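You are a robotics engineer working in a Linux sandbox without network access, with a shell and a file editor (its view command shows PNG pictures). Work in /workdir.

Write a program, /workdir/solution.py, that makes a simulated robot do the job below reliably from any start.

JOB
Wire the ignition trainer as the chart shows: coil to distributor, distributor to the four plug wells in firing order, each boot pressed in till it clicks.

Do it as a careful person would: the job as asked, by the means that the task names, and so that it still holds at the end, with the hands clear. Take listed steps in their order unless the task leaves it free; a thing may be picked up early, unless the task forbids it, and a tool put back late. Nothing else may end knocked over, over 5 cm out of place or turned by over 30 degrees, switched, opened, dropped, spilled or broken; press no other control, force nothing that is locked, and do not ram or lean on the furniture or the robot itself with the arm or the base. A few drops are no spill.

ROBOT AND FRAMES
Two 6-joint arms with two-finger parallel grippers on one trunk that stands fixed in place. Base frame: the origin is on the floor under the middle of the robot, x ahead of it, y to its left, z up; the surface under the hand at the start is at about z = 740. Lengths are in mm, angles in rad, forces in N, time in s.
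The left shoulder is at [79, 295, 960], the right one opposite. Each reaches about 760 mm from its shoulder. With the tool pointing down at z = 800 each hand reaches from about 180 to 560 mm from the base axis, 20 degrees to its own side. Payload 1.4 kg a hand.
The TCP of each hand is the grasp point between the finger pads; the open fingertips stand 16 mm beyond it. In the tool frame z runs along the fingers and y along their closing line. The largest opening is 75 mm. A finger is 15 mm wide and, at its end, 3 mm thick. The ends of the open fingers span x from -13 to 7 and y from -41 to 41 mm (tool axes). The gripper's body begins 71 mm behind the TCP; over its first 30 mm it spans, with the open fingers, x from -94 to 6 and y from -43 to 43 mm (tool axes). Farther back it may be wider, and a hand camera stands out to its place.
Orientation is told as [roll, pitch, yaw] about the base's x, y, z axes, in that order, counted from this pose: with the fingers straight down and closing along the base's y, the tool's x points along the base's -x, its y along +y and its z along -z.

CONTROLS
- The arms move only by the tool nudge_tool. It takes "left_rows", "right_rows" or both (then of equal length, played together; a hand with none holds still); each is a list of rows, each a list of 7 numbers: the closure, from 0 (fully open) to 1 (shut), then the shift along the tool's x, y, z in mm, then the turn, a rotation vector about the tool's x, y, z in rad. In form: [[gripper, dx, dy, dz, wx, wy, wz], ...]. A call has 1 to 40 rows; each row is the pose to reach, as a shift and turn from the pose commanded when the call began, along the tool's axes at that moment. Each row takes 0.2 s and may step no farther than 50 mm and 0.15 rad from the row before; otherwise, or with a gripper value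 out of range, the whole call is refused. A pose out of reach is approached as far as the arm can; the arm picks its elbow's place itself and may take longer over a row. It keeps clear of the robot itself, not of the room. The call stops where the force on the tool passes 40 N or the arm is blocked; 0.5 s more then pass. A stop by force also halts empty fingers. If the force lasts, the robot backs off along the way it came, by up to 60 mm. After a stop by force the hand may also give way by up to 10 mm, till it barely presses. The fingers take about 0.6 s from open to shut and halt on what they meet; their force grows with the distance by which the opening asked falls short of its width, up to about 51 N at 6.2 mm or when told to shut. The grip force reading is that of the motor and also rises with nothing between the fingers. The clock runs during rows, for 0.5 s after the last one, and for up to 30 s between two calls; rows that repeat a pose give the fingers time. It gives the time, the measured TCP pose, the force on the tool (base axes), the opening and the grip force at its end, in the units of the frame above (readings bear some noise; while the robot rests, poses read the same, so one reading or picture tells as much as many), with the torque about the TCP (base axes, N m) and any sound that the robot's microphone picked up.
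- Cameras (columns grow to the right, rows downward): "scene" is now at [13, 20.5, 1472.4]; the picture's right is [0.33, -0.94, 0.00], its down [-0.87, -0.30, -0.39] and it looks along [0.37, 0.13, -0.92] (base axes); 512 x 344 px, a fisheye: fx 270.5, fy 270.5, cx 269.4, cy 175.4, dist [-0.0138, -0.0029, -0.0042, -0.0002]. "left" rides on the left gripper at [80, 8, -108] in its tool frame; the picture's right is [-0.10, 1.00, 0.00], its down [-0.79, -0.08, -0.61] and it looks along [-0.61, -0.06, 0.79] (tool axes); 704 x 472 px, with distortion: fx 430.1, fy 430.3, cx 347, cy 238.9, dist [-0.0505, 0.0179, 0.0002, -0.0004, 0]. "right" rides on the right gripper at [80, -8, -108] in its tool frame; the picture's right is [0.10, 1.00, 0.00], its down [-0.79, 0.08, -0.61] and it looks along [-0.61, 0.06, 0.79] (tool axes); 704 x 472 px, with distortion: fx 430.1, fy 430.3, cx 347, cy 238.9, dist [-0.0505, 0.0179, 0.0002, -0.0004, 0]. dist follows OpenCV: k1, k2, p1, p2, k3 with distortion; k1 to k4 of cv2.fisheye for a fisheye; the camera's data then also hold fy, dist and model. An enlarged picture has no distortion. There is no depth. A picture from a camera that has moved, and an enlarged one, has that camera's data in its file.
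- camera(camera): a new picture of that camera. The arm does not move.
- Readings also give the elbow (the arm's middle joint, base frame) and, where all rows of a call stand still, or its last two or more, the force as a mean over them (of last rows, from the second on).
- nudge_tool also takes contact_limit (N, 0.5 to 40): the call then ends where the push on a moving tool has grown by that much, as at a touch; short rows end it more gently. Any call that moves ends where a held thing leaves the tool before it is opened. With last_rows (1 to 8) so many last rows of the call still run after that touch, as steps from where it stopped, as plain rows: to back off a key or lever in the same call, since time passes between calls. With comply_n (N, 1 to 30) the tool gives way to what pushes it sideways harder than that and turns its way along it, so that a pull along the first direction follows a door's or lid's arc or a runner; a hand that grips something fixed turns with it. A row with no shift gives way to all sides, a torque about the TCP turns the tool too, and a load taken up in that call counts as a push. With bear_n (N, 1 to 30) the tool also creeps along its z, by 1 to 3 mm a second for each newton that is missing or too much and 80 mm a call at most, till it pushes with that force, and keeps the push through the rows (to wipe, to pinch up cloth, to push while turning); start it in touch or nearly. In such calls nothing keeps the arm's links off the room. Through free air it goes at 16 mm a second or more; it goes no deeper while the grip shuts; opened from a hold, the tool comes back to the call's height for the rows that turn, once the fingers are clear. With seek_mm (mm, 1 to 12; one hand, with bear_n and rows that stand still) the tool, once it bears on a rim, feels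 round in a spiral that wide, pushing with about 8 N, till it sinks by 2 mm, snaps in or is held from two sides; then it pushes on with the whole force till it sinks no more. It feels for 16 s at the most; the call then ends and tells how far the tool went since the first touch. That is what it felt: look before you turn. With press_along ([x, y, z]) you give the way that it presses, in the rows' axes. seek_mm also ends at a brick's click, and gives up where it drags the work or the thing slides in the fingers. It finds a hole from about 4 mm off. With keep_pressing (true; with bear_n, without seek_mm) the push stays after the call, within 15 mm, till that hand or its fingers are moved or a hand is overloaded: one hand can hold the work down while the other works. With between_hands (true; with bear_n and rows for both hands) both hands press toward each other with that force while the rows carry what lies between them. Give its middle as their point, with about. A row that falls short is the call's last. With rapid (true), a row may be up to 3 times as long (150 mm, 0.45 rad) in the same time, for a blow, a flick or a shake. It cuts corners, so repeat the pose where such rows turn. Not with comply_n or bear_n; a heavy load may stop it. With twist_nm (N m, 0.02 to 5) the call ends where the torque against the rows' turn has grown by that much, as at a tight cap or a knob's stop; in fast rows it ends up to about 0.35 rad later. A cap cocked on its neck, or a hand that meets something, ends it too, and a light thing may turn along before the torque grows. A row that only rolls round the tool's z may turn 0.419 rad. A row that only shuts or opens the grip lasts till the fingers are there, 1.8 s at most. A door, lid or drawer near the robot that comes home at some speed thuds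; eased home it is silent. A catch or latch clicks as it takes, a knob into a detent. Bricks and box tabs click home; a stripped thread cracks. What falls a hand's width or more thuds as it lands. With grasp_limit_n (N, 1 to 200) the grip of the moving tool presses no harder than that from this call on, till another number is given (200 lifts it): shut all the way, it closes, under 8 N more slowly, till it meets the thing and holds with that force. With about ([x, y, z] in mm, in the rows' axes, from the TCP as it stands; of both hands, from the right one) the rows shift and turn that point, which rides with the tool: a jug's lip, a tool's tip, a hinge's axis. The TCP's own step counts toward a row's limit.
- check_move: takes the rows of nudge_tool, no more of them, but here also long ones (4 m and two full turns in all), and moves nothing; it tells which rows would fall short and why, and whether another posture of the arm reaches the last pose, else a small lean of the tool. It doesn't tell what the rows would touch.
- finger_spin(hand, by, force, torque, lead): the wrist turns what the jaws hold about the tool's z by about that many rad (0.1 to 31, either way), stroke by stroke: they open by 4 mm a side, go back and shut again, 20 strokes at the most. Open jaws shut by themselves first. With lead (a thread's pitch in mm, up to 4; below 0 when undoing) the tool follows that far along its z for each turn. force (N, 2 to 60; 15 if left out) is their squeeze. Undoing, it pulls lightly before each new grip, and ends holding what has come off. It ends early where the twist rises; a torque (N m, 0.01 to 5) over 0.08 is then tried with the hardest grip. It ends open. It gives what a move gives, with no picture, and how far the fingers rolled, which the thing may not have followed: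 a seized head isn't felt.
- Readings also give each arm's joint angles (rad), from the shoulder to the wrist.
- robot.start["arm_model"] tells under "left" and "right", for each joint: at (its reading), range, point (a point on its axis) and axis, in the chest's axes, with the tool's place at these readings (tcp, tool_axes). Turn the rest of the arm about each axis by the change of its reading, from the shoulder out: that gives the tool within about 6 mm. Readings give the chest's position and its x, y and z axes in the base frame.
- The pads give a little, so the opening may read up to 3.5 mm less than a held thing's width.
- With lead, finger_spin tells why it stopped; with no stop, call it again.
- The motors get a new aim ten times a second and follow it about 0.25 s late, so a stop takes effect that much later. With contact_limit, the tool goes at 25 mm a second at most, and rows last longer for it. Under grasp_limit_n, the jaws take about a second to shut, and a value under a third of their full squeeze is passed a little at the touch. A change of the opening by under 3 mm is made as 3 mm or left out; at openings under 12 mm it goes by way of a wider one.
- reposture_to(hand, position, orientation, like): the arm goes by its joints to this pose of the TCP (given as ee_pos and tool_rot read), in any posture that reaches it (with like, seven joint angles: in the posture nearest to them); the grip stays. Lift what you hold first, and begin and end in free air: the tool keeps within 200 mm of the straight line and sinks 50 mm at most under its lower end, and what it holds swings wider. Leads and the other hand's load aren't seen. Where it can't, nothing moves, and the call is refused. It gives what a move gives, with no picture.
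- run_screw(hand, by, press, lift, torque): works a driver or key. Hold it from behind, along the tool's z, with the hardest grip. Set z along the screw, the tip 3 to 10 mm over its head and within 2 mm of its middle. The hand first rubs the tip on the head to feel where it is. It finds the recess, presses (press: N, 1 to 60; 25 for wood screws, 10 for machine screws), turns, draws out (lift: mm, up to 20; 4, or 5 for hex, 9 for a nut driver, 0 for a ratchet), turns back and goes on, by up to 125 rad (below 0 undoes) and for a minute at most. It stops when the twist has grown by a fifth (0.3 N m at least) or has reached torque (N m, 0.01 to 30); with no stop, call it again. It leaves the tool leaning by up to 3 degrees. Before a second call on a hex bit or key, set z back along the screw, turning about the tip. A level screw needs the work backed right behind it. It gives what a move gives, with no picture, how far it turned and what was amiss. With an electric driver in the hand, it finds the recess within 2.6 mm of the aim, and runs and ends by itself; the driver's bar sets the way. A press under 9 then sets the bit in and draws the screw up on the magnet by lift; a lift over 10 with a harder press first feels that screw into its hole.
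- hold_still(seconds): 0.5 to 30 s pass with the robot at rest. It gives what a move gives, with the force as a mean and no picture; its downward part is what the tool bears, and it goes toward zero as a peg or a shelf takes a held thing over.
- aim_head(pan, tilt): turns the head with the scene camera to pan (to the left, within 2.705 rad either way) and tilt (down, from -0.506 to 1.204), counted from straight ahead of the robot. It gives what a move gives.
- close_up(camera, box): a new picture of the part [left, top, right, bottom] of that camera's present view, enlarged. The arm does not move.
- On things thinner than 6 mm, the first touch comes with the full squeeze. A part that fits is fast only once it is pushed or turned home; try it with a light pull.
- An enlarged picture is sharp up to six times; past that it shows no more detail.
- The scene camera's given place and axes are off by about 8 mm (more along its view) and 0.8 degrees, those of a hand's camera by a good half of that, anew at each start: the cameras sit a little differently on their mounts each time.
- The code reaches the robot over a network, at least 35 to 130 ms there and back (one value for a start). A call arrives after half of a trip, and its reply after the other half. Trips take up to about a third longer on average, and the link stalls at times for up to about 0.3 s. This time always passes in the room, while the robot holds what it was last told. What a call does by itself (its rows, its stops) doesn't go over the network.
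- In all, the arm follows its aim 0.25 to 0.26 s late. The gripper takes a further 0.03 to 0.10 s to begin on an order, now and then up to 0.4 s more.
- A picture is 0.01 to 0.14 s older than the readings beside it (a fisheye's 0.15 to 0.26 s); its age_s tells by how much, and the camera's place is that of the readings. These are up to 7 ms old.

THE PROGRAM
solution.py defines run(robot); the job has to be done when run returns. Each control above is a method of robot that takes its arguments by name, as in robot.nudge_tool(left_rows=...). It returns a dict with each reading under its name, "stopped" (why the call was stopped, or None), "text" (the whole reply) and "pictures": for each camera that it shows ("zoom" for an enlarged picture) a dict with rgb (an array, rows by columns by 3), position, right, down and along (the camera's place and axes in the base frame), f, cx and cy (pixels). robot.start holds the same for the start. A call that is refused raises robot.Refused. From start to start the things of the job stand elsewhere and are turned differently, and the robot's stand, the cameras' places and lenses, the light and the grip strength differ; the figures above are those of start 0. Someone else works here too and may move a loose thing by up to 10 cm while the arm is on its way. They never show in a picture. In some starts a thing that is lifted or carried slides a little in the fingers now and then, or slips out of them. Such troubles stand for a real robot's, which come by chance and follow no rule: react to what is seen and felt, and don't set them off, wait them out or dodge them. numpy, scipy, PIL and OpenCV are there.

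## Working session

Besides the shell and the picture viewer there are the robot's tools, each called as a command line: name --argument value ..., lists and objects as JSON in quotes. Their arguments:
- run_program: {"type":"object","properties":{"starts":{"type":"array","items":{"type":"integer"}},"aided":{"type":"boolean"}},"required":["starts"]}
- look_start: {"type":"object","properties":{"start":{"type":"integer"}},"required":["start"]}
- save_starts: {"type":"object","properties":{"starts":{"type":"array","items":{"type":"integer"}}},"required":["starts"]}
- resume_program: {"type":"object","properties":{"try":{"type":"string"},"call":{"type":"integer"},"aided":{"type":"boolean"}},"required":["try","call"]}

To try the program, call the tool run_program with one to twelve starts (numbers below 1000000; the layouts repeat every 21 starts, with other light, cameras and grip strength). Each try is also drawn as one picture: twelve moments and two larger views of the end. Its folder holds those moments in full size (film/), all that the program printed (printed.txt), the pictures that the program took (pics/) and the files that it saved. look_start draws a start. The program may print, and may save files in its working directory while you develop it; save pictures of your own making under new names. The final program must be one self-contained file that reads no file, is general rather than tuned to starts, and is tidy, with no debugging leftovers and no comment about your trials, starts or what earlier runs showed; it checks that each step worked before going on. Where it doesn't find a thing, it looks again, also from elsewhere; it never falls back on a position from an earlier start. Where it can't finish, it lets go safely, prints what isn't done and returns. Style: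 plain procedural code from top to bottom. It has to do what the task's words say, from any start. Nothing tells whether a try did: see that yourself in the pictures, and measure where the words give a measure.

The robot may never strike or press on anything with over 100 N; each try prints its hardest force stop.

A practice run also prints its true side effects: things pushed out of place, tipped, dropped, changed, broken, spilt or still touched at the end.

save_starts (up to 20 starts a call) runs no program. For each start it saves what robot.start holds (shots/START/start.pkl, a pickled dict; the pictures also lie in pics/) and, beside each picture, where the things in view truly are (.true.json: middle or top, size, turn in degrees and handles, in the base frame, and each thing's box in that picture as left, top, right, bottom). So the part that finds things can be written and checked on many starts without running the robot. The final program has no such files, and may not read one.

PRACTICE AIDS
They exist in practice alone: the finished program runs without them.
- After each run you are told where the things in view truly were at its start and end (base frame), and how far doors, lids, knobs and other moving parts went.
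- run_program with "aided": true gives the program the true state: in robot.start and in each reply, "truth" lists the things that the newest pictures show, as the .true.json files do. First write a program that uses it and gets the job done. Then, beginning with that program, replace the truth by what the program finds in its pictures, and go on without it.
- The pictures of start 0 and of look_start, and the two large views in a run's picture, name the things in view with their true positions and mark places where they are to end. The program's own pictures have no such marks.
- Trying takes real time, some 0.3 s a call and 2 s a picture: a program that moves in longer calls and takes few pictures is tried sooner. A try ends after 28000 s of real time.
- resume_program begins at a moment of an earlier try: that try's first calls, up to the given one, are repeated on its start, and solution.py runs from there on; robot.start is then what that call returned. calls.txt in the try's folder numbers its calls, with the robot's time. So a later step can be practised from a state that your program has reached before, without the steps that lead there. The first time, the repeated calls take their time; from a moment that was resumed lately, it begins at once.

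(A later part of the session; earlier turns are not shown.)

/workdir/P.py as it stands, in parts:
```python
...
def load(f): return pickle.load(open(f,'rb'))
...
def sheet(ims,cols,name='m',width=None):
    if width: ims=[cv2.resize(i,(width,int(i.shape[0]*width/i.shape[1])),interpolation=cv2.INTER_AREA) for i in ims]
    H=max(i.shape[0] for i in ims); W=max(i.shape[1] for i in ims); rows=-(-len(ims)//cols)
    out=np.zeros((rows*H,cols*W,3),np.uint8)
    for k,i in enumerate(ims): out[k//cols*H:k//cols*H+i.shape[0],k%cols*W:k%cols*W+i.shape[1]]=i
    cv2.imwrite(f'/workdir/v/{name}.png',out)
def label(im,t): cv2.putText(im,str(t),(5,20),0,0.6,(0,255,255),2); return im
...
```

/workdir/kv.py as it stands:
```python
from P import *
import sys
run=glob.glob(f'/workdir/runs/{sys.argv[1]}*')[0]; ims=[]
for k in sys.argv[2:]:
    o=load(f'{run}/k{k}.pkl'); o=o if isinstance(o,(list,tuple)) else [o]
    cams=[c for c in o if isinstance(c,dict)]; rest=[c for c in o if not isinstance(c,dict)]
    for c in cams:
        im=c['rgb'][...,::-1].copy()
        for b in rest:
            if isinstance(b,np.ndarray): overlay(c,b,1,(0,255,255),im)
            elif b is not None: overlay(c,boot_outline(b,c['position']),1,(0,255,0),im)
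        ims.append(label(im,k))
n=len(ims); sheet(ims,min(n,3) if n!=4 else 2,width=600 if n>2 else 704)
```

```bash
cd /workdir && sed -n 166,210p runs/041_start2/log.txt | cut -c1-200; cat > kf.py <<'E'
from P import *
import sys
run=glob.glob(f'/workdir/runs/{sys.argv[1]}*')[0]; ims=[]
for k in sys.argv[2:]:
    ims.append(label(load(f'{run}/k{k}.pkl')['rgb'][...,::-1].copy(),k))
sheet(ims,1)
E
grep -n survey runs/041_start2/log.txt | grep -o "k[0-9]*\]" | tr '\n' ' '; python kf.py 041_start2 $(grep survey runs/041_start2/log.txt | grep -o "k[0-9]*\]" | tr -d 'k]' | tail -4 | head -3)
```

```text
 202 STEP lead 3 [] 364.5 
 202 CHECKPOINT begin3202 
 209 survey ['l0.9:21.0', 'l0.9:31.0', 'l1.0:40.9', 's0.9:30.6', 's0.9:21.0', 's0.9:40.5'] ['lead 3', 'lead 4'] [k59]
 209 option right long [ 278.53 -415.28  749.04] 1.07 -0.23 0.99 0.94 0.6 
 209 option right long [ 278.53 -415.28  749.04] 1.57 7.11 0.99 0.94 0.6 
 209 option right long [ 278.53 -415.28  749.04] -1.57 8.01 0.99 0.94 0.6 
 209 option left short [221.27 181.31 749.  ] 1.07 -1.1 0.55 0.93 0.06 
 209 option left short [221.27 181.31 749.  ] 1.57 6.02 0.55 0.93 0.06 
 209 option left short [221.27 181.31 749.  ] -1.57 9.9 0.55 0.93 0.06 
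 209 option right short [221.27 181.31 749.  ] -1.3 11.98 0.55 0.93 0.06 
 209 option left short [304.85 185.93 749.01] 1.07 -0.45 0.43 0.9 0.04 
 209 option left short [304.85 185.93 749.01] 1.57 6.58 0.43 0.9 0.04 
 209 option left short [304.85 185.93 749.01] -1.57 7.58 0.43 0.9 0.04 
 209 option right short [304.85 185.93 749.01] -1.3 12.42 0.43 0.9 0.04 
 212 lying left 0.96 [-2.63  0.6  -1.54] [-0.03  1.    0.03] [-0.02  1.   -0.  ] [k60]
 215 at grip [ 0.17  0.47 -6.85] [0. 0. 0.] 
 216 opening 10.5 55.3 
 217 STEP lead 3 ['left'] 402.4 
 218 hoist 0.75 [ 336.3   158.31 1287.48] [0.27 0.96 0.  ] [ 0.95  0.16 -0.27] 0.4 
 221 held left 0.79 [25.69 -0.59 28.2 ] 61.73 -0.01 0.45 10.5 [k61]
 221 grip left 14.38 -0.83 
 224 spot 0.39 [ 93.86 -24.12  -2.13] [ 0.05 -0.06 -1.  ] [k62]
 226 spot 0.38 [ 94.9  -19.42  -2.67] [ 0.05 -0.1  -0.99] [k63]
 228 spot 0.44 [93.56 -8.73 -2.3 ] [-0.17 -0.07 -0.98] [k64]
 229 TROUBLE no boot hangs where the free end of lead 3 should [k65]
 229 STEP lead 3 ['left'] 435.5 
 230 lay 0.29 [-105.  240.  754.] [ 0. -1. -0.] [-0.  1. -0.] [-0.    0.47 -0.88] 
 230 hoist 1.55 [ 400.54 -104.91 1252.07] [0.45 0.89 0.  ] [0.99 0.14 0.09] 0.21 
 236 STEP lead 3 [] 466.5 
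 236 CHECKPOINT begin3236 
 242 survey ['l0.9:30.8', 'l0.9:20.3', 'l0.5:20.2', 's0.8:40.3', 'l0.4:30.0', 'l0.4:30.0', 'l0.8:40.3', 's0.9:30.8', 'l0.4:40.1', 'l0.4:30.0', 'l0.4:30.0', 'l0.3:30.0', 'l0.3:30.0'] ['lead 3'] [k66]
 248 trainer [443.67  67.64   0.    -0.89   1.21   0.02  -0.    -0.     0.  ] 0.92 [k67]
 249 TROUBLE no end of lead 4 was found within reach [k68]
 249 STEP lead 3 [] 481.6 
 249 CHECKPOINT begin3249 
 254 survey ['l1.0:30.8', 'l0.4:30.0', 's0.8:40.3', 'l0.9:20.3', 'l0.4:40.1', 'l0.4:30.0', 's0.9:30.8', 'l0.8:40.3', 'l0.3:30.0', 'l0.4:20.1', 'l0.3:30.0', 'l0.3:30.0', 'l0.3:30.0', 'l0.3:30.0'] ['lea
 254 option left short [340.34 346.48 748.96] 1.17 19.14 0.3 0.83 0.18 
 254 option left short [340.34 346.48 748.96] 1.57 17.77 0.3 0.83 0.18 
 254 option left short [340.34 346.48 748.96] -1.57 17.96 0.3 0.83 0.18 
 257 lying left 0.94 [-3.2   0.43 -5.46] [-0.17  0.98 -0.04] [-0.19  0.98 -0.  ] [k70]
 259 at grip [ 0.57 -1.75 -2.05] [ 0.  0. -0.] 
 260 opening 10.3 55.2 
 261 STEP lead 3 ['left'] 504.7 
 261 lay 3.36 [-105.  270.  754.] [ 0. -1. -0.] [-0.  1. -0.] [-0.  0. -1.] 
 261 hoist 2.87 [ 397.97 -183.68 1350.41] [0.45 0.89 0.  ] [ 0.9  -0.27  0.33] -0.01 
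k10] k34] k59] k66] k69] 
```

View /workdir/v/m.png

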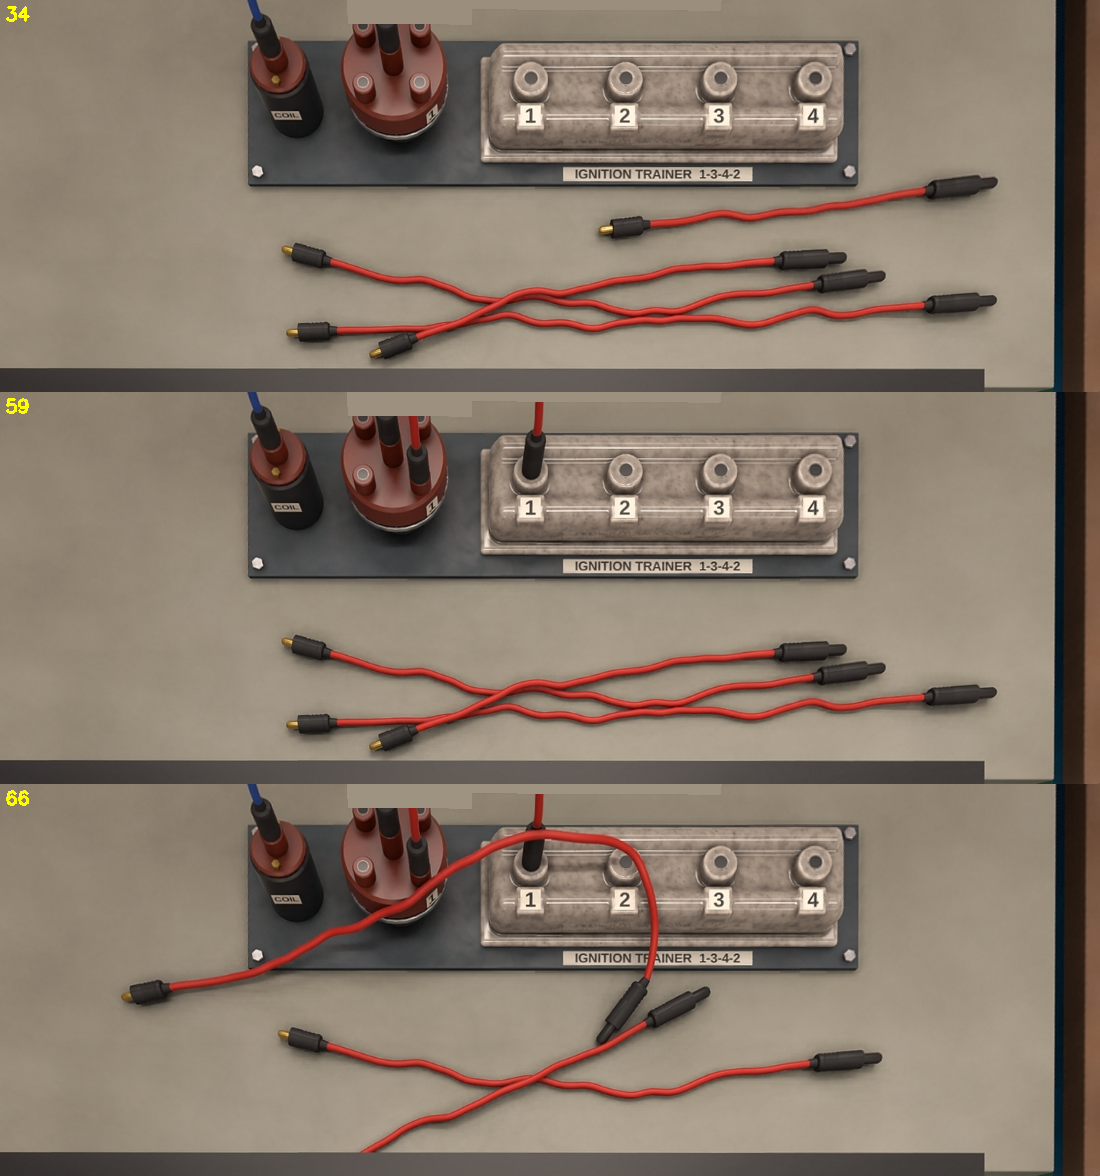

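```bash
cd /workdir && grep "STEP\|survey\|lay \|TROUBLE" runs/041_start7/log.txt | cut -c1-160 | head -24;  sed -n 203,231p runs/041_start7/log.txt | cut -c1-200; python kf.py 041_start7 $(grep survey runs/041_start7/log.txt | grep -o "k[0-9]*\]" | tr -d 'k]' | tail -3); cp v/m.png v/a.png; python kv.py 041_start7 67 68 69 71 72 74
```

```text
  30 STEP coil lead [] 69.1 
  35 survey ['l0.9:11.0', 'l0.8:21.0', 'l0.9:31.0', 's0.8:d1.0', 'l0.9:41.0', 's0.9:d1.0', 's0.9:31.0', 's0.9:41.0', 's0.8:21.0', 's0.8:11.0'] ['lead 1', 'lead 
  43 STEP coil lead ['left'] 91.7 
  62 STEP coil lead ['left', 'right'] 126.5 
  89 STEP coil lead ['left'] 166.9 
 114 STEP lead 1 [] 197.9 
 121 survey ['l0.9:11.0', 'l0.9:31.0', 'l1.0:41.0', 'l0.8:21.0', 's0.9:31.0', 's0.8:21.0', 's0.9:41.0', 's0.8:11.0'] ['lead 1', 'lead 4'] [k34]
 128 STEP lead 1 ['left'] 233.1 
 128 lay 0.0 [-120.  210.  754.] [-0.06 -1.   -0.  ] [0.06 1.   0.  ] [ 0.  0. -1.] 
 133 STEP lead 1 [] 252.1 
 139 survey ['l0.9:11.0', 'l0.9:31.0', 'l0.8:21.0', 'l1.0:41.0', 's0.9:41.0', 's0.8:21.0', 's0.9:31.0', 's0.8:11.0'] ['lead 4'] [k36]
 147 STEP lead 1 ['right'] 277.4 
 147 lay 1.51 [-120. -210.  754.] [-0.  1. -0.] [ 0. -1.  0.] [-0.  0. -1.] 
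 152 STEP lead 1 [] 296.5 
 158 survey ['l0.9:31.0', 'l0.9:41.0', 'l0.7:21.0', 's0.9:41.0', 'l0.7:11.0', 's0.7:11.0', 's0.9:31.0', 's0.8:21.0'] ['lead 4', 'lead 2'] [k38]
 166 STEP lead 1 ['left'] 323.2 
 185 STEP lead 1 ['left', 'right'] 358.2 
 214 STEP lead 1 ['left'] 400.9 
 242 STEP lead 3 [] 437.8 
 249 survey ['l0.9:31.0', 'l0.7:21.0', 'l0.9:41.0', 's0.9:41.0', 's0.9:31.0', 's0.8:21.0'] ['lead 4'] [k64]
 256 STEP lead 3 ['left'] 472.4 
 266 TROUBLE a hanging boot was lost from view [k69]
 266 STEP lead 3 ['left'] 500.7 
 279 TROUBLE no boot hangs where the free end of lead 3 should [k74]
 242 STEP lead 3 [] 437.8 
 242 CHECKPOINT begin3242 
 249 survey ['l0.9:31.0', 'l0.7:21.0', 'l0.9:41.0', 's0.9:41.0', 's0.9:31.0', 's0.8:21.0'] ['lead 4'] [k64]
 249 option right long [ 346.82 -432.82  749.01] 1.07 5.04 1.0 0.91 0.56 
 249 option right long [ 346.82 -432.82  749.01] 1.57 14.13 1.0 0.91 0.56 
 249 option right long [ 346.82 -432.82  749.01] -1.57 14.32 1.0 0.91 0.56 
 249 option left short [320.14 169.11 749.  ] 1.07 1.85 0.98 0.89 0.18 
 249 option left short [320.14 169.11 749.  ] 1.57 10.09 0.98 0.89 0.18 
 249 option left short [320.14 169.11 749.  ] -1.57 11.09 0.98 0.89 0.18 
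 249 option right short [320.14 169.11 749.  ] -1.3 14.53 0.98 0.89 0.18 
 252 lying left 0.87 [-3.03  1.16 -2.89] [0.08 1.   0.03] [0.09 1.   0.  ] [k65]
 254 at grip [ 0.55  0.6  -6.75] [0. 0. 0.] 
 255 opening 10.2 57.1 
 256 STEP lead 3 ['left'] 472.4 
 257 hoist 0.75 [ 366.03  158.66 1287.32] [0.27 0.96 0.  ] [ 0.95  0.16 -0.27] 0.39 
 260 held left 0.71 [26.41 -0.98 27.83] 61.34 -0.01 0.43 10.2 [k66]
 260 grip left 13.4 0.1 
 263 spot 0.61 [ 69.04  96.92 -16.69] [-0.03 -0.05 -1.  ] [k67]
 265 spot 0.03 [  9.66 -72.95  24.26] [ 0.51 -0.26 -0.82] [k68]
 266 TROUBLE a hanging boot was lost from view [k69]
 266 STEP lead 3 ['left'] 500.7 
 268 hoist 0.75 [ 368.49  158.66 1287.42] [0.27 0.96 0.  ] [ 0.95  0.16 -0.26] 0.39 
 271 held left 0.71 [26.63 -0.95 27.37] 61.49 -0.01 0.43 10.2 [k70]
 271 grip left 12.91 0.3 
 274 spot 0.37 [ 83.44  71.67 -81.27] [ 0.33 -0.05 -0.94] [k71]
 276 spot 0.37 [ 72.37  88.27 -23.08] [-0.03  0.01 -1.  ] [k72]
 278 spot 0.42 [ 76.43  23.31 -71.43] [ 0.42 -0.06 -0.91] [k73]
 279 TROUBLE no boot hangs where the free end of lead 3 should [k74]
 279 STEP lead 3 ['left'] 536.5 
```

View /workdir/v/a.png

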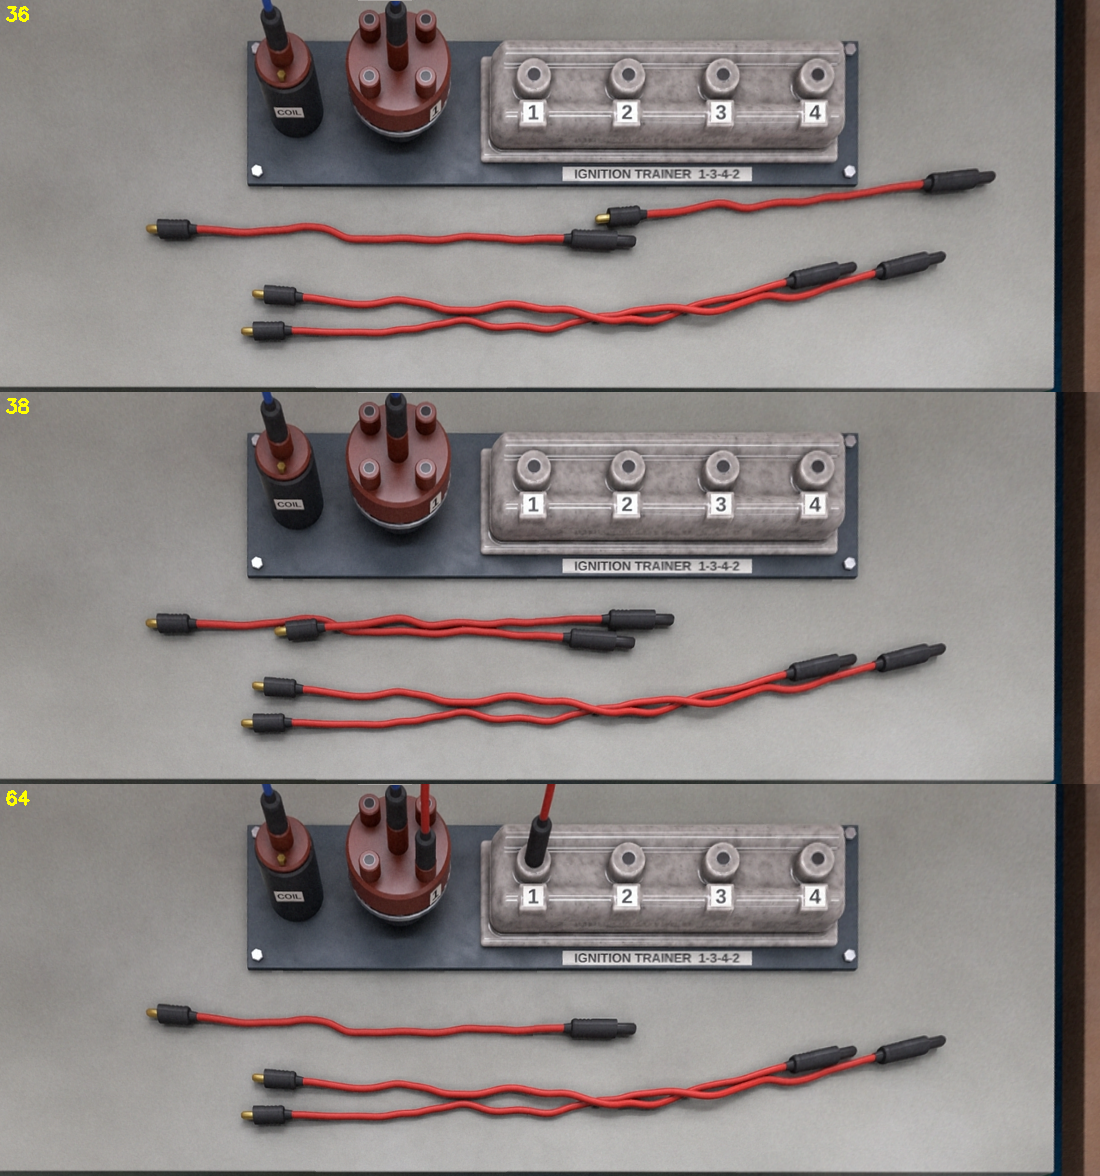

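View /workdir/v/m.png

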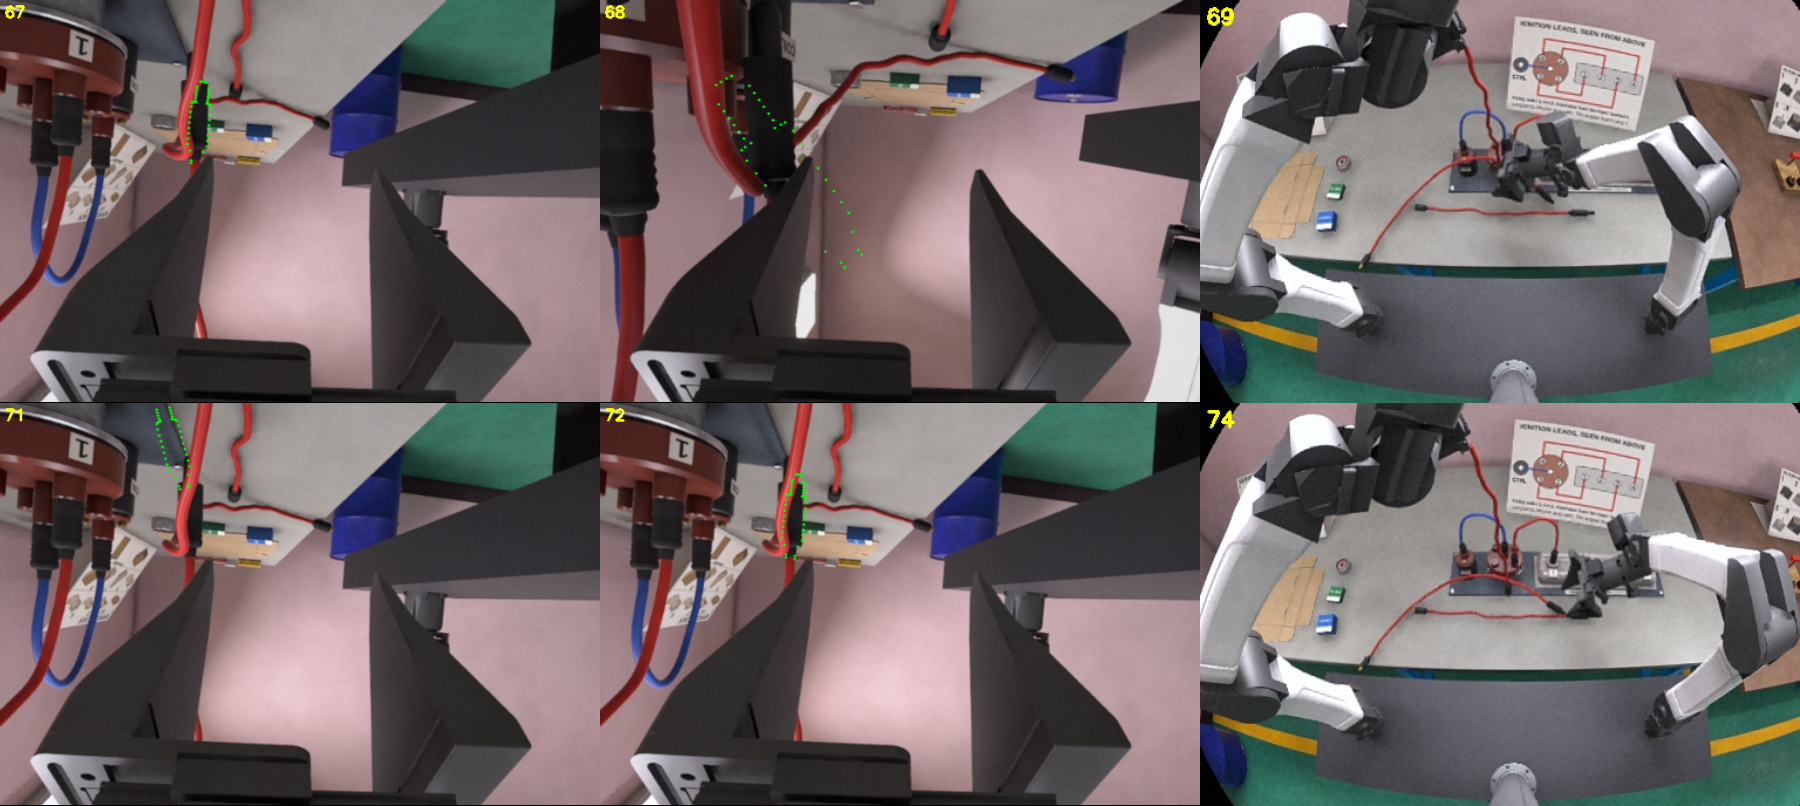

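```bash
cd /workdir && python - <<'E'
from P import *
a=load('runs/041_start7/k64.pkl')['rgb'][260:360,420:880,::-1]; b=load('runs/041_start2/k59.pkl')['rgb'][260:360,360:820,::-1]
sheet([cv2.resize(x,None,fx=3,fy=3,interpolation=cv2.INTER_CUBIC) for x in (a,b)],1)
E
ls runs/041_start7/pics | wc -l; ls runs/041_start7/film; cat s36.py
```

```text
238
00_0s.png
01_18s.png
02_69s.png
03_99s.png
04_132s.png
05_169s.png
06_240s.png
07_291s.png
08_358s.png
09_445s.png
10_545s.png
11_567s.png
from P import *
import time,sys
COL={'coil lead':(255,255,0),'lead 1':(0,255,0),'lead 2':(0,255,255),'lead 3':(255,0,255),'lead 4':(255,255,255)}
def show(view,boots,lying,t):
    im=view['rgb'][...,::-1].copy()
    for lead,w in lying.items():
        for p in project(view,w.places): cv2.circle(im,tuple(int(round(v)) for v in p),2,COL[lead],-1)
        if w.under is not None: cv2.circle(im,tuple(int(round(v)) for v in project(view,w.under)),12,COL[lead],2)
    for b in boots:
        l=max(b.odds,key=b.odds.get); cv2.putText(im,f'{b.odds[l]:.1f}',tuple(int(v) for v in project(view,b.tip)+(-10,-10)),0,0.5,COL[l],2)
    return label(im[80:,50:1070].copy(),t)
if __name__=='__main__':
    F=load('flats.pkl'); ims=[]
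    for s in map(int,sys.argv[1:]):
        values,view,boots=F[s]; site=site_at(values); t=time.time()
        lying=sort_out(site,view,boots,list(LEADS)); ims.append(show(view,boots,lying,f'{s} {time.time()-t:.1f}s'))
    sheet(ims,2,width=900)
```

View /workdir/v/m.png

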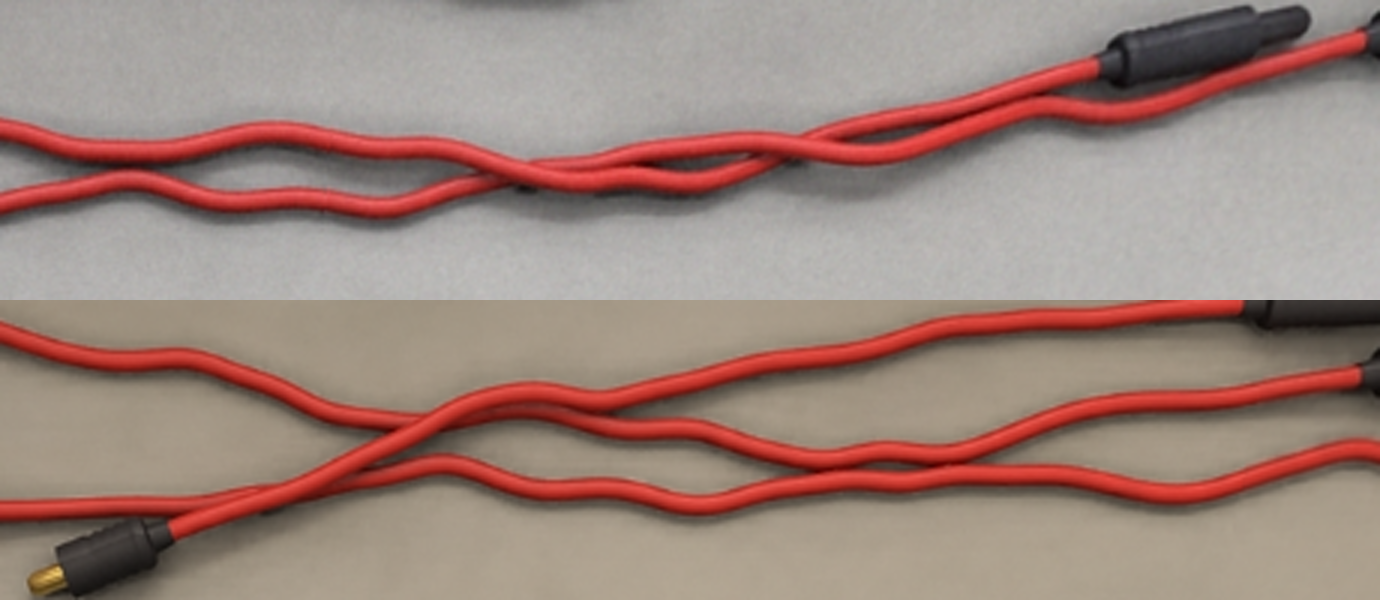

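```bash
cd /workdir && for s in 4 7 12 17 19; do echo == $s; grep -B3 -A3 "stopped in" runs/041_start$s/log.txt | grep -v "trainer\|held " | cut -c1-200; done
```

```text
== 4
 167 aim [1.99 0.8  0.45] 
 169   well 1 down [ 2.18  0.   -3.77] tilt [-2.1  0.2] wind [ 0  5  0 -2  0  5] droop [ 0  1 -2 -2  1  6] 301 
 170   ! nudge_tool stopped in row 14 (right hand): the force on the tool passed its limit at 40 N (the readings are from after the stop); the commanded pose is now the measured one ['heard: snap', 's
 172   well 1 F21 [  2.93  -0.05 -20.9 ] tilt [-0.5 -0.3] wind [-2  0 -2  4 -1 -3] droop [ 0  1 -2 -2  1  6] 306 
 173 [k50]
 176 back True [-0.07  0.43  0.03] [0.8, 0.5, -1.2] 
--
 520 aim [0.48] 
 522   tower 2 down [-0.12  0.14 -0.96] tilt [-1.1  0.6] wind [ 9  5 -2 -3 -5  0] droop [  5  -6 -14  -2  -4  -6] 912 
 523   ! nudge_tool stopped in row 15 (right hand): the force on the tool passed its limit at 40 N (the readings are from after the stop); the commanded pose is now the measured one ['heard: snap', 's
 525   tower 2 F21 [ -0.54  -2.36 -13.73] tilt [-0.2 -0.1] wind [ 2  0  2 -2  2 -1] droop [  5  -6 -14  -2  -4  -6] 917 
 526 [k151]
 529 back True [-2.43  0.48 -2.71] [0.5, -0.3, -2.1] 
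== 7
 103 aim [0.56] 
 105   coil down [ 1.5  -0.1  -2.26] tilt [-0.6 -0.2] wind [ 1  0 -1  6 -8  0] droop [ 1 -4 -1 -5 -9 -1] 185 
 106   ! nudge_tool stopped in row 15 (left hand): the force on the tool passed its limit at 40 N (the readings are from after the stop); the commanded pose is now the measured one ['heard: snap', 'st
 108   coil F21 [  1.36   0.41 -13.49] tilt [-0.2  0.3] wind [ 1  0  2 -2 -1  0] droop [ 1 -4 -1 -5 -9 -1] 190 
 109 [k33]
 112 back True [-0.09  0.23  0.53] [-1.7, -0.9, -1.1] 
== 12
  93   centre down [0.15 0.25 1.46] tilt [-0.5 -0. ] wind [-1  9 -4 -5  3  2] droop [-1  5 -6 -2  0  0] 177 
  95   centre down [ 0.49  0.07 -1.65] tilt [-0.7 -0. ] wind [-1  8 -5 -1  2  1] droop [-1  5 -6 -2  0  0] 179 
  96   ! nudge_tool stopped in row 15 (right hand): the force on the tool passed its limit at 40 N (the readings are from after the stop); the commanded pose is now the measured one ['heard: snap', 's
  98   centre F21 [  0.14   1.96 -12.97] tilt [ 0.1 -0.1] wind [-1  2 -3  4 -1 -1] droop [-1  5 -6 -2  0  0] 185 
  99 [k32]
 102 back True [ 1.9  -0.79 -2.27] [-1.0, -0.5, -0.4] 
--
 291   well 3 down [ 2.72  0.15 -4.5 ] tilt [-0.4  0.3] wind [-1  1 -5  0  3  2] droop [ 0 -3 -2 -5  2  4] 547 
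 292   well 3 F21 [  3.2    0.33 -13.78] tilt [0.5 0.1] wind [  1  12  -4 -10   8   0] droop [ 0 -3 -2 -5  2  4] 553 
 293   well 3 F27 [  3.55   1.44 -14.47] tilt [0.5 0.3] wind [ 1 12 -7 -7 10 -1] droop [ 0 -3 -2 -5  2  4] 560 
 294   ! nudge_tool stopped in row 24 (right hand): the arm was blocked; the commanded pose is now the measured one ['stopped in row 24 (right hand): the arm was blocked; the commanded pose is now the
 296   well 3 F33 [  3.47   1.15 -14.72] tilt [ 1.5 -0.3] wind [ 2  1 -1  3  5  0] droop [ 0 -3 -2 -5  2  4] 567 
 297 pulled 4 [  2.23   0.8  -12.38] 
 298 pulled 10 [ 5.37  3.36 19.58] 
--
 408   well 4 down [ 2.81 -0.13 -1.12] tilt [-0.6 -0.1] wind [ -7   4  -2 -12  13  -4] droop [ -3  -6  -2 -16  13   1] 759 
 409   well 4 F21 [  6.04   0.48 -13.39] tilt [ 1.1 -0.2] wind [-6  5 -2 -7 17 -2] droop [ -3  -6  -2 -16  13   1] 765 
 410   well 4 F27 [  6.45   1.69 -13.97] tilt [0.7 0.2] wind [ -1  11  -8 -16  24  -2] droop [ -3  -6  -2 -16  13   1] 772 
 411   ! nudge_tool stopped in row 25 (right hand): the arm was blocked; the commanded pose is now the measured one ['stopped in row 25 (right hand): the arm was blocked; the commanded pose is now the
 413   well 4 F33 [  6.58   2.75 -13.56] tilt [1.3 0.2] wind [ 2  1  1 -2  7  1] droop [ -3  -6  -2 -16  13   1] 779 
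 414 pulled 4 [  4.24   3.38 -10.59] 
 415 pulled 10 [ 7.48  0.25 18.89] 
--
 430   well 4 down [ 3.91 -1.   -1.08] tilt [ 0.5 -0.2] wind [-6  1 -6  0 17 -4] droop [ -4  -5  -2 -19  15   0] 802 
 431   well 4 F21 [  5.43   0.21 -13.08] tilt [ 1.2 -0.1] wind [-4  7 -7 -5 22 -5] droop [ -4  -5  -2 -19  15   0] 808 
 432   well 4 F27 [  6.46   1.75 -13.6 ] tilt [0.6 0.3] wind [ -4  12  -6 -21  23  -6] droop [ -4  -5  -2 -19  15   0] 815 
 433   ! nudge_tool stopped in row 24 (right hand): the arm was blocked; the commanded pose is now the measured one ['stopped in row 24 (right hand): the arm was blocked; the commanded pose is now the
 435   well 4 F33 [  6.38   3.02 -13.37] tilt [1.3 0.1] wind [ 0  1  2 -2  5  1] droop [ -4  -5  -2 -19  15   0] 822 
 436 pulled 4 [  3.85   2.97 -10.05] 
 437 pulled 10 [ 8.    1.31 19.77] 
--
 446   well 4 down [ 2.07 -0.6  -0.73] tilt [ 0.1 -0. ] wind [ -6   2  -5 -10  11  -3] droop [ -5  -5  -7 -13  15  -2] 838 
 447   well 4 F21 [  5.46  -0.35 -13.61] tilt [ 1.1 -0.4] wind [-6  3 -5 -1 18 -3] droop [ -5  -5  -7 -13  15  -2] 844 
 448   well 4 F27 [  5.5   -0.43 -14.27] tilt [0.5 0.1] wind [  0  11 -10 -19  26  -2] droop [ -5  -5  -7 -13  15  -2] 851 
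 449   ! nudge_tool stopped in row 24 (right hand): the arm was blocked; the commanded pose is now the measured one ['stopped in row 24 (right hand): the arm was blocked; the commanded pose is now the
 451   well 4 F33 [  6.08   1.75 -13.95] tilt [ 1.4 -0.3] wind [-1  1 -1  4  3  0] droop [ -5  -5  -7 -13  15  -2] 858 
 452 pulled 4 [ 5.35  1.11 11.2 ] 
--
 465   well 4 down [ 3.66 -0.25 -2.35] tilt [-0.3  0.1] wind [-5  0 -4 -5 14 -1] droop [ -3  -4  -6 -13  15  -1] 876 
 466   well 4 F21 [  4.91   0.33 -13.67] tilt [ 0.7 -0. ] wind [ -3  12  -9 -14  19  -4] droop [ -3  -4  -6 -13  15  -1] 882 
 467   well 4 F27 [  5.11   0.84 -14.7 ] tilt [0.5 0.1] wind [ -1  11 -11 -16  22  -3] droop [ -3  -4  -6 -13  15  -1] 889 
 468   ! nudge_tool stopped in row 25 (right hand): the arm was blocked; the commanded pose is now the measured one ['stopped in row 25 (right hand): the arm was blocked; the commanded pose is now the
 470   well 4 F33 [  4.89   1.66 -14.91] tilt [ 1.2 -0.2] wind [ 0  2 -1  2  3  0] droop [ -3  -4  -6 -13  15  -1] 896 
 471 pulled 4 [  3.36   2.5  -11.8 ] 
 472 pulled 10 [ 9.11  1.28 18.84] 
--
 487   well 4 down [ 1.42 -0.28 -0.79] tilt [-0.6 -0.2] wind [-7  2 -3 -2  9 -3] droop [ -3  -5  -3 -11  10  -2] 919 
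 488   well 4 F21 [  5.2    0.61 -14.8 ] tilt [ 1.2 -0.3] wind [-7 -3  0  5 14 -4] droop [ -3  -5  -3 -11  10  -2] 925 
 489   well 4 F27 [  5.48   1.22 -15.27] tilt [0.5 0.1] wind [ -1   8  -7 -13  21  -3] droop [ -3  -5  -3 -11  10  -2] 932 
 490   ! nudge_tool stopped in row 24 (right hand): the arm was blocked; the commanded pose is now the measured one ['stopped in row 24 (right hand): the arm was blocked; the commanded pose is now the
 492   well 4 F33 [  5.87   2.99 -15.43] tilt [ 1.4 -0.3] wind [-2  1  1  0  3  0] droop [ -3  -5  -3 -11  10  -2] 939 
 493 pulled 4 [ 2.48  3.19 14.85] 
--
 518   well 4 down [ 4.94  1.1  -0.61] tilt [0.2 0.2] wind [-4 -4 -5 -9 14 -1] droop [ -3  -4  -4 -13  10   1] 973 
 519   well 4 F21 [  5.38   0.93 -13.98] tilt [ 0.7 -0.1] wind [ -5  13 -12  -8  11  -2] droop [ -3  -4  -4 -13  10   1] 979 
 520   well 4 F27 [  4.95   0.97 -14.87] tilt [0.4 0.3] wind [  1  11  -6 -21  20  -3] droop [ -3  -4  -4 -13  10   1] 986 
 521   ! nudge_tool stopped in row 25 (right hand): the arm was blocked; the commanded pose is now the measured one ['stopped in row 25 (right hand): the arm was blocked; the commanded pose is now the
 523   well 4 F33 [  5.69   2.6  -15.14] tilt [ 1.3 -0.1] wind [-2  2  3 -3  3  0] droop [ -3  -4  -4 -13  10   1] 993 
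 524 pulled 4 [ 4.69  1.44 16.25] 
 525 TROUBLE a boot does not go into well 4 [k141]
--
 550   well 4 down [ 3.05  0.35 -1.64] tilt [0. 0.] wind [-2  2 -5  4 12  1] droop [-1 -3 -5 -6  4  2] 1027 
 551   well 4 F21 [  4.62   0.19 -13.5 ] tilt [0.8 0. ] wind [ 1  9 -3 -9 15  2] droop [-1 -3 -5 -6  4  2] 1033 
 552   well 4 F27 [  5.75   2.48 -15.17] tilt [0.8 0.1] wind [ -2   8 -12   2  15   0] droop [-1 -3 -5 -6  4  2] 1040 
 553   ! nudge_tool stopped in row 25 (right hand): the arm was blocked; the commanded pose is now the measured one ['stopped in row 25 (right hand): the arm was blocked; the commanded pose is now the
 555   well 4 F33 [  5.65   2.43 -15.58] tilt [ 1.4 -0.4] wind [ 0  0 -1  5  0 -2] droop [-1 -3 -5 -6  4  2] 1047 
 556 pulled 4 [  3.16   2.42 -12.39] 
 557 pulled 10 [ 8.02  2.97 19.42] 
--
 572   well 4 down [ 1.23 -0.41 -4.82] tilt [-0.2  0.2] wind [ 0  7 -3  2  1  3] droop [ 0 -2 -6 -4  1  3] 1071 
 573   well 4 F21 [  3.4    0.49 -17.56] tilt [ 0.2 -0.1] wind [-1  3 -4 -8  4  5] droop [ 0 -2 -6 -4  1  3] 1077 
 574   well 4 F27 [  3.56   0.74 -18.83] tilt [ 0.2 -0. ] wind [ 0  1 -9 -1  2  3] droop [ 0 -2 -6 -4  1  3] 1084 
 575   ! nudge_tool stopped in row 24 (right hand): the arm was blocked; the commanded pose is now the measured one ['stopped in row 24 (right hand): the arm was blocked; the commanded pose is now the
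 577   well 4 F33 [  3.13   0.42 -20.01] tilt [ 0.6 -0.5] wind [ 2  1  2 -3  4  2] droop [ 0 -2 -6 -4  1  3] 1091 
 578 pulled 4 [3.04 2.22 9.06] 
== 17
 207 aim [1.22 0.86 0.7 ] 
 209   tower 1 down [ 0.89 -0.07 -1.85] tilt [-1.1 -0. ] wind [ 2  2 -2  6 -4  2] droop [ 2 -2 -3 -8 -5  2] 376 
 210   ! nudge_tool stopped in row 15 (left hand): the arm was blocked; the commanded pose is now the measured one ["left hand out of reach, approached as far as the arm can: row 14 (row 14: the arm w
 212   tower 1 F21 [  0.55   0.59 -12.74] tilt [-0.1  0.3] wind [-2  0  0  2 -3  1] droop [ 2 -2 -3 -8 -5  2] 382 
 213 [k62]
 216 back True [-1.16  0.01 -2.36] [-1.7, 1.4, -0.4] 
--
 317 aim [0.23] 
 319   tower 3 down [-0.93  0.1  -3.26] tilt [-2.3 -0. ] wind [ 0  6 -4 -3 -5  2] droop [-4 -2 -2 -6 -5 -1] 587 
 320   ! nudge_tool stopped in row 16 (left hand): the arm was blocked; the commanded pose is now the measured one ["left hand out of reach, approached as far as the arm can: row 15 (row 15: the arm w
 322   tower 3 F21 [ -1.23  -0.36 -12.23] tilt [0.1 0.4] wind [ 0  2  2 -3  0  1] droop [-4 -2 -2 -6 -5 -1] 593 
 323 [k92]
 326 back True [ 0.42 -0.34  0.02] [-0.6, 0.3, -2.7] 
--
 335 option left short [212.16 337.2  749.  ] 1.57 9.93 1.0 0.88 0.23 
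 335 option left short [212.16 337.2  749.  ] -1.57 11.29 1.0 0.88 0.23 
 338 lying right 0.95 [-1.4  -0.92  1.13] [ 0.06 -1.    0.03] [ 0.06 -1.    0.  ] [k94]
 340   ! nudge_tool stopped in row 6 (right hand): the force on the tool passed its limit at 40 N (the readings are from after the stop); the commanded pose is now the measured one ['stopped in row 6 
 342 at grip [ 0.32  1.25 -2.26] [-0.  0.  0.] 
 343 opening 10.6 50.9 
 344 STEP lead 4 ['right'] 635.3 
== 19
 203   well 1 down [ 1.6  -0.06 -1.81] tilt [-1.7  0. ] wind [-2  1 -2  6  3  1] droop [ 0 -7 -1  3  5  2] 378 
 204   well 1 F21 [  3.16  -0.95 -15.57] tilt [ 0.  -0.9] wind [ -3   5   2 -10  -4  13] droop [ 0 -7 -1  3  5  2] 384 
 205   ! nudge_tool stopped in row 22 (right hand): the arm was blocked; the commanded pose is now the measured one ['heard: snap', 'stopped in row 22 (right hand): the arm was blocked; the commanded 
 207   well 1 F27 [  3.95   1.73 -19.96] tilt [ 0.7 -0.6] wind [ 1  3  0 -2 -3  3] droop [ 0 -7 -1  3  5  2] 390 
 208 [k56]
 211 back True [-0.07 -0.8   0.8 ] [0.1, -0.3, -3.9] 
--
 347 option left short [279.77 439.99 748.99] 1.57 9.3 0.99 0.84 0.2 
 347 option left short [279.77 439.99 748.99] -1.57 10.3 0.99 0.84 0.2 
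 350 lying left 0.97 [-2.76  1.96 -2.75] [0.05 1.   0.03] [ 0.05  1.   -0.  ] [k99]
 352   ! nudge_tool stopped in row 5 (left hand): the force on the tool passed its limit at 40 N (the readings are from after the stop); the commanded pose is now the measured one ['stopped in row 5 (
 354 at grip [-0.29 -0.93 -4.77] [ 0. -0.  0.] 
 355 opening 10.4 58.7 
 356 STEP lead 4 ['left'] 640.3 
--
 419   well 4 down [ 3.05  0.13 -2.62] tilt [-0.8  0.2] wind [-3  2 -1  5 -1  4] droop [ 2 -4  0 -8  2  4] 756 
 420   well 4 F21 [  4.32  -0.39 -13.8 ] tilt [ 0.7 -0.6] wind [-2 14 -3 -9 -4  5] droop [ 2 -4  0 -8  2  4] 762 
 421   well 4 F27 [  4.78   0.93 -14.54] tilt [ 0.3 -0.2] wind [ -2  18  -4 -19   0   4] droop [ 2 -4  0 -8  2  4] 769 
 422   ! nudge_tool stopped in row 24 (right hand): the arm was blocked; the commanded pose is now the measured one ['stopped in row 24 (right hand): the arm was blocked; the commanded pose is now the
 424   well 4 F33 [  4.47   1.04 -14.59] tilt [ 1.4 -0.7] wind [4 2 0 1 8 2] droop [ 2 -4  0 -8  2  4] 775 
 425 pulled 4 [ 5.85  3.46 16.59] 
--
 439   well 4 down [ 2.94  0.72 -2.97] tilt [-0.9  0.1] wind [ 0 -2 -2  4  2  3] droop [ -1  -3  -3 -11   0   3] 794 
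 440   well 4 F21 [  3.64  -0.94 -14.04] tilt [ 0.7 -0.3] wind [  1  14  -6 -12   5   5] droop [ -1  -3  -3 -11   0   3] 800 
 441   well 4 F27 [  4.08   0.38 -14.97] tilt [0.1 0.1] wind [ -1  18  -1 -33   9   4] droop [ -1  -3  -3 -11   0   3] 806 
 442   ! nudge_tool stopped in row 24 (right hand): the arm was blocked; the commanded pose is now the measured one ['stopped in row 24 (right hand): the arm was blocked; the commanded pose is now the
 444   well 4 F33 [  4.25   1.24 -15.8 ] tilt [ 1.2 -0.2] wind [3 2 0 2 5 0] droop [ -1  -3  -3 -11   0   3] 813 
 445 pulled 4 [ 5.9   2.09 16.74] 
--
 454   well 4 down [ 1.11  0.52 -0.98] tilt [-0.8  0.3] wind [ 0  7 -2  3  0  3] droop [ 0 -3 -3 -7  1  3] 824 
 455   well 4 F21 [  3.68  -0.34 -14.38] tilt [ 0.9 -0.3] wind [ 0  9 -4 -1  5  3] droop [ 0 -3 -3 -7  1  3] 830 
 456   well 4 F27 [  4.     0.86 -17.38] tilt [-0.1 -0.1] wind [ -4  11  -1 -23  -2   4] droop [ 0 -3 -3 -7  1  3] 837 
 457   ! nudge_tool stopped in row 23 (right hand): the arm was blocked; the commanded pose is now the measured one ['heard: snap', 'stopped in row 23 (right hand): the arm was blocked; the commanded 
 459   well 4 F33 [  4.12   1.7  -19.32] tilt [ 0.6 -0.5] wind [ 1  3  0 -1  4  1] droop [ 0 -3 -3 -7  1  3] 844 
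 460 [k129]
 463 back True [0.68 0.16 1.86] [-0.5, -0.8, 0.5] 
```

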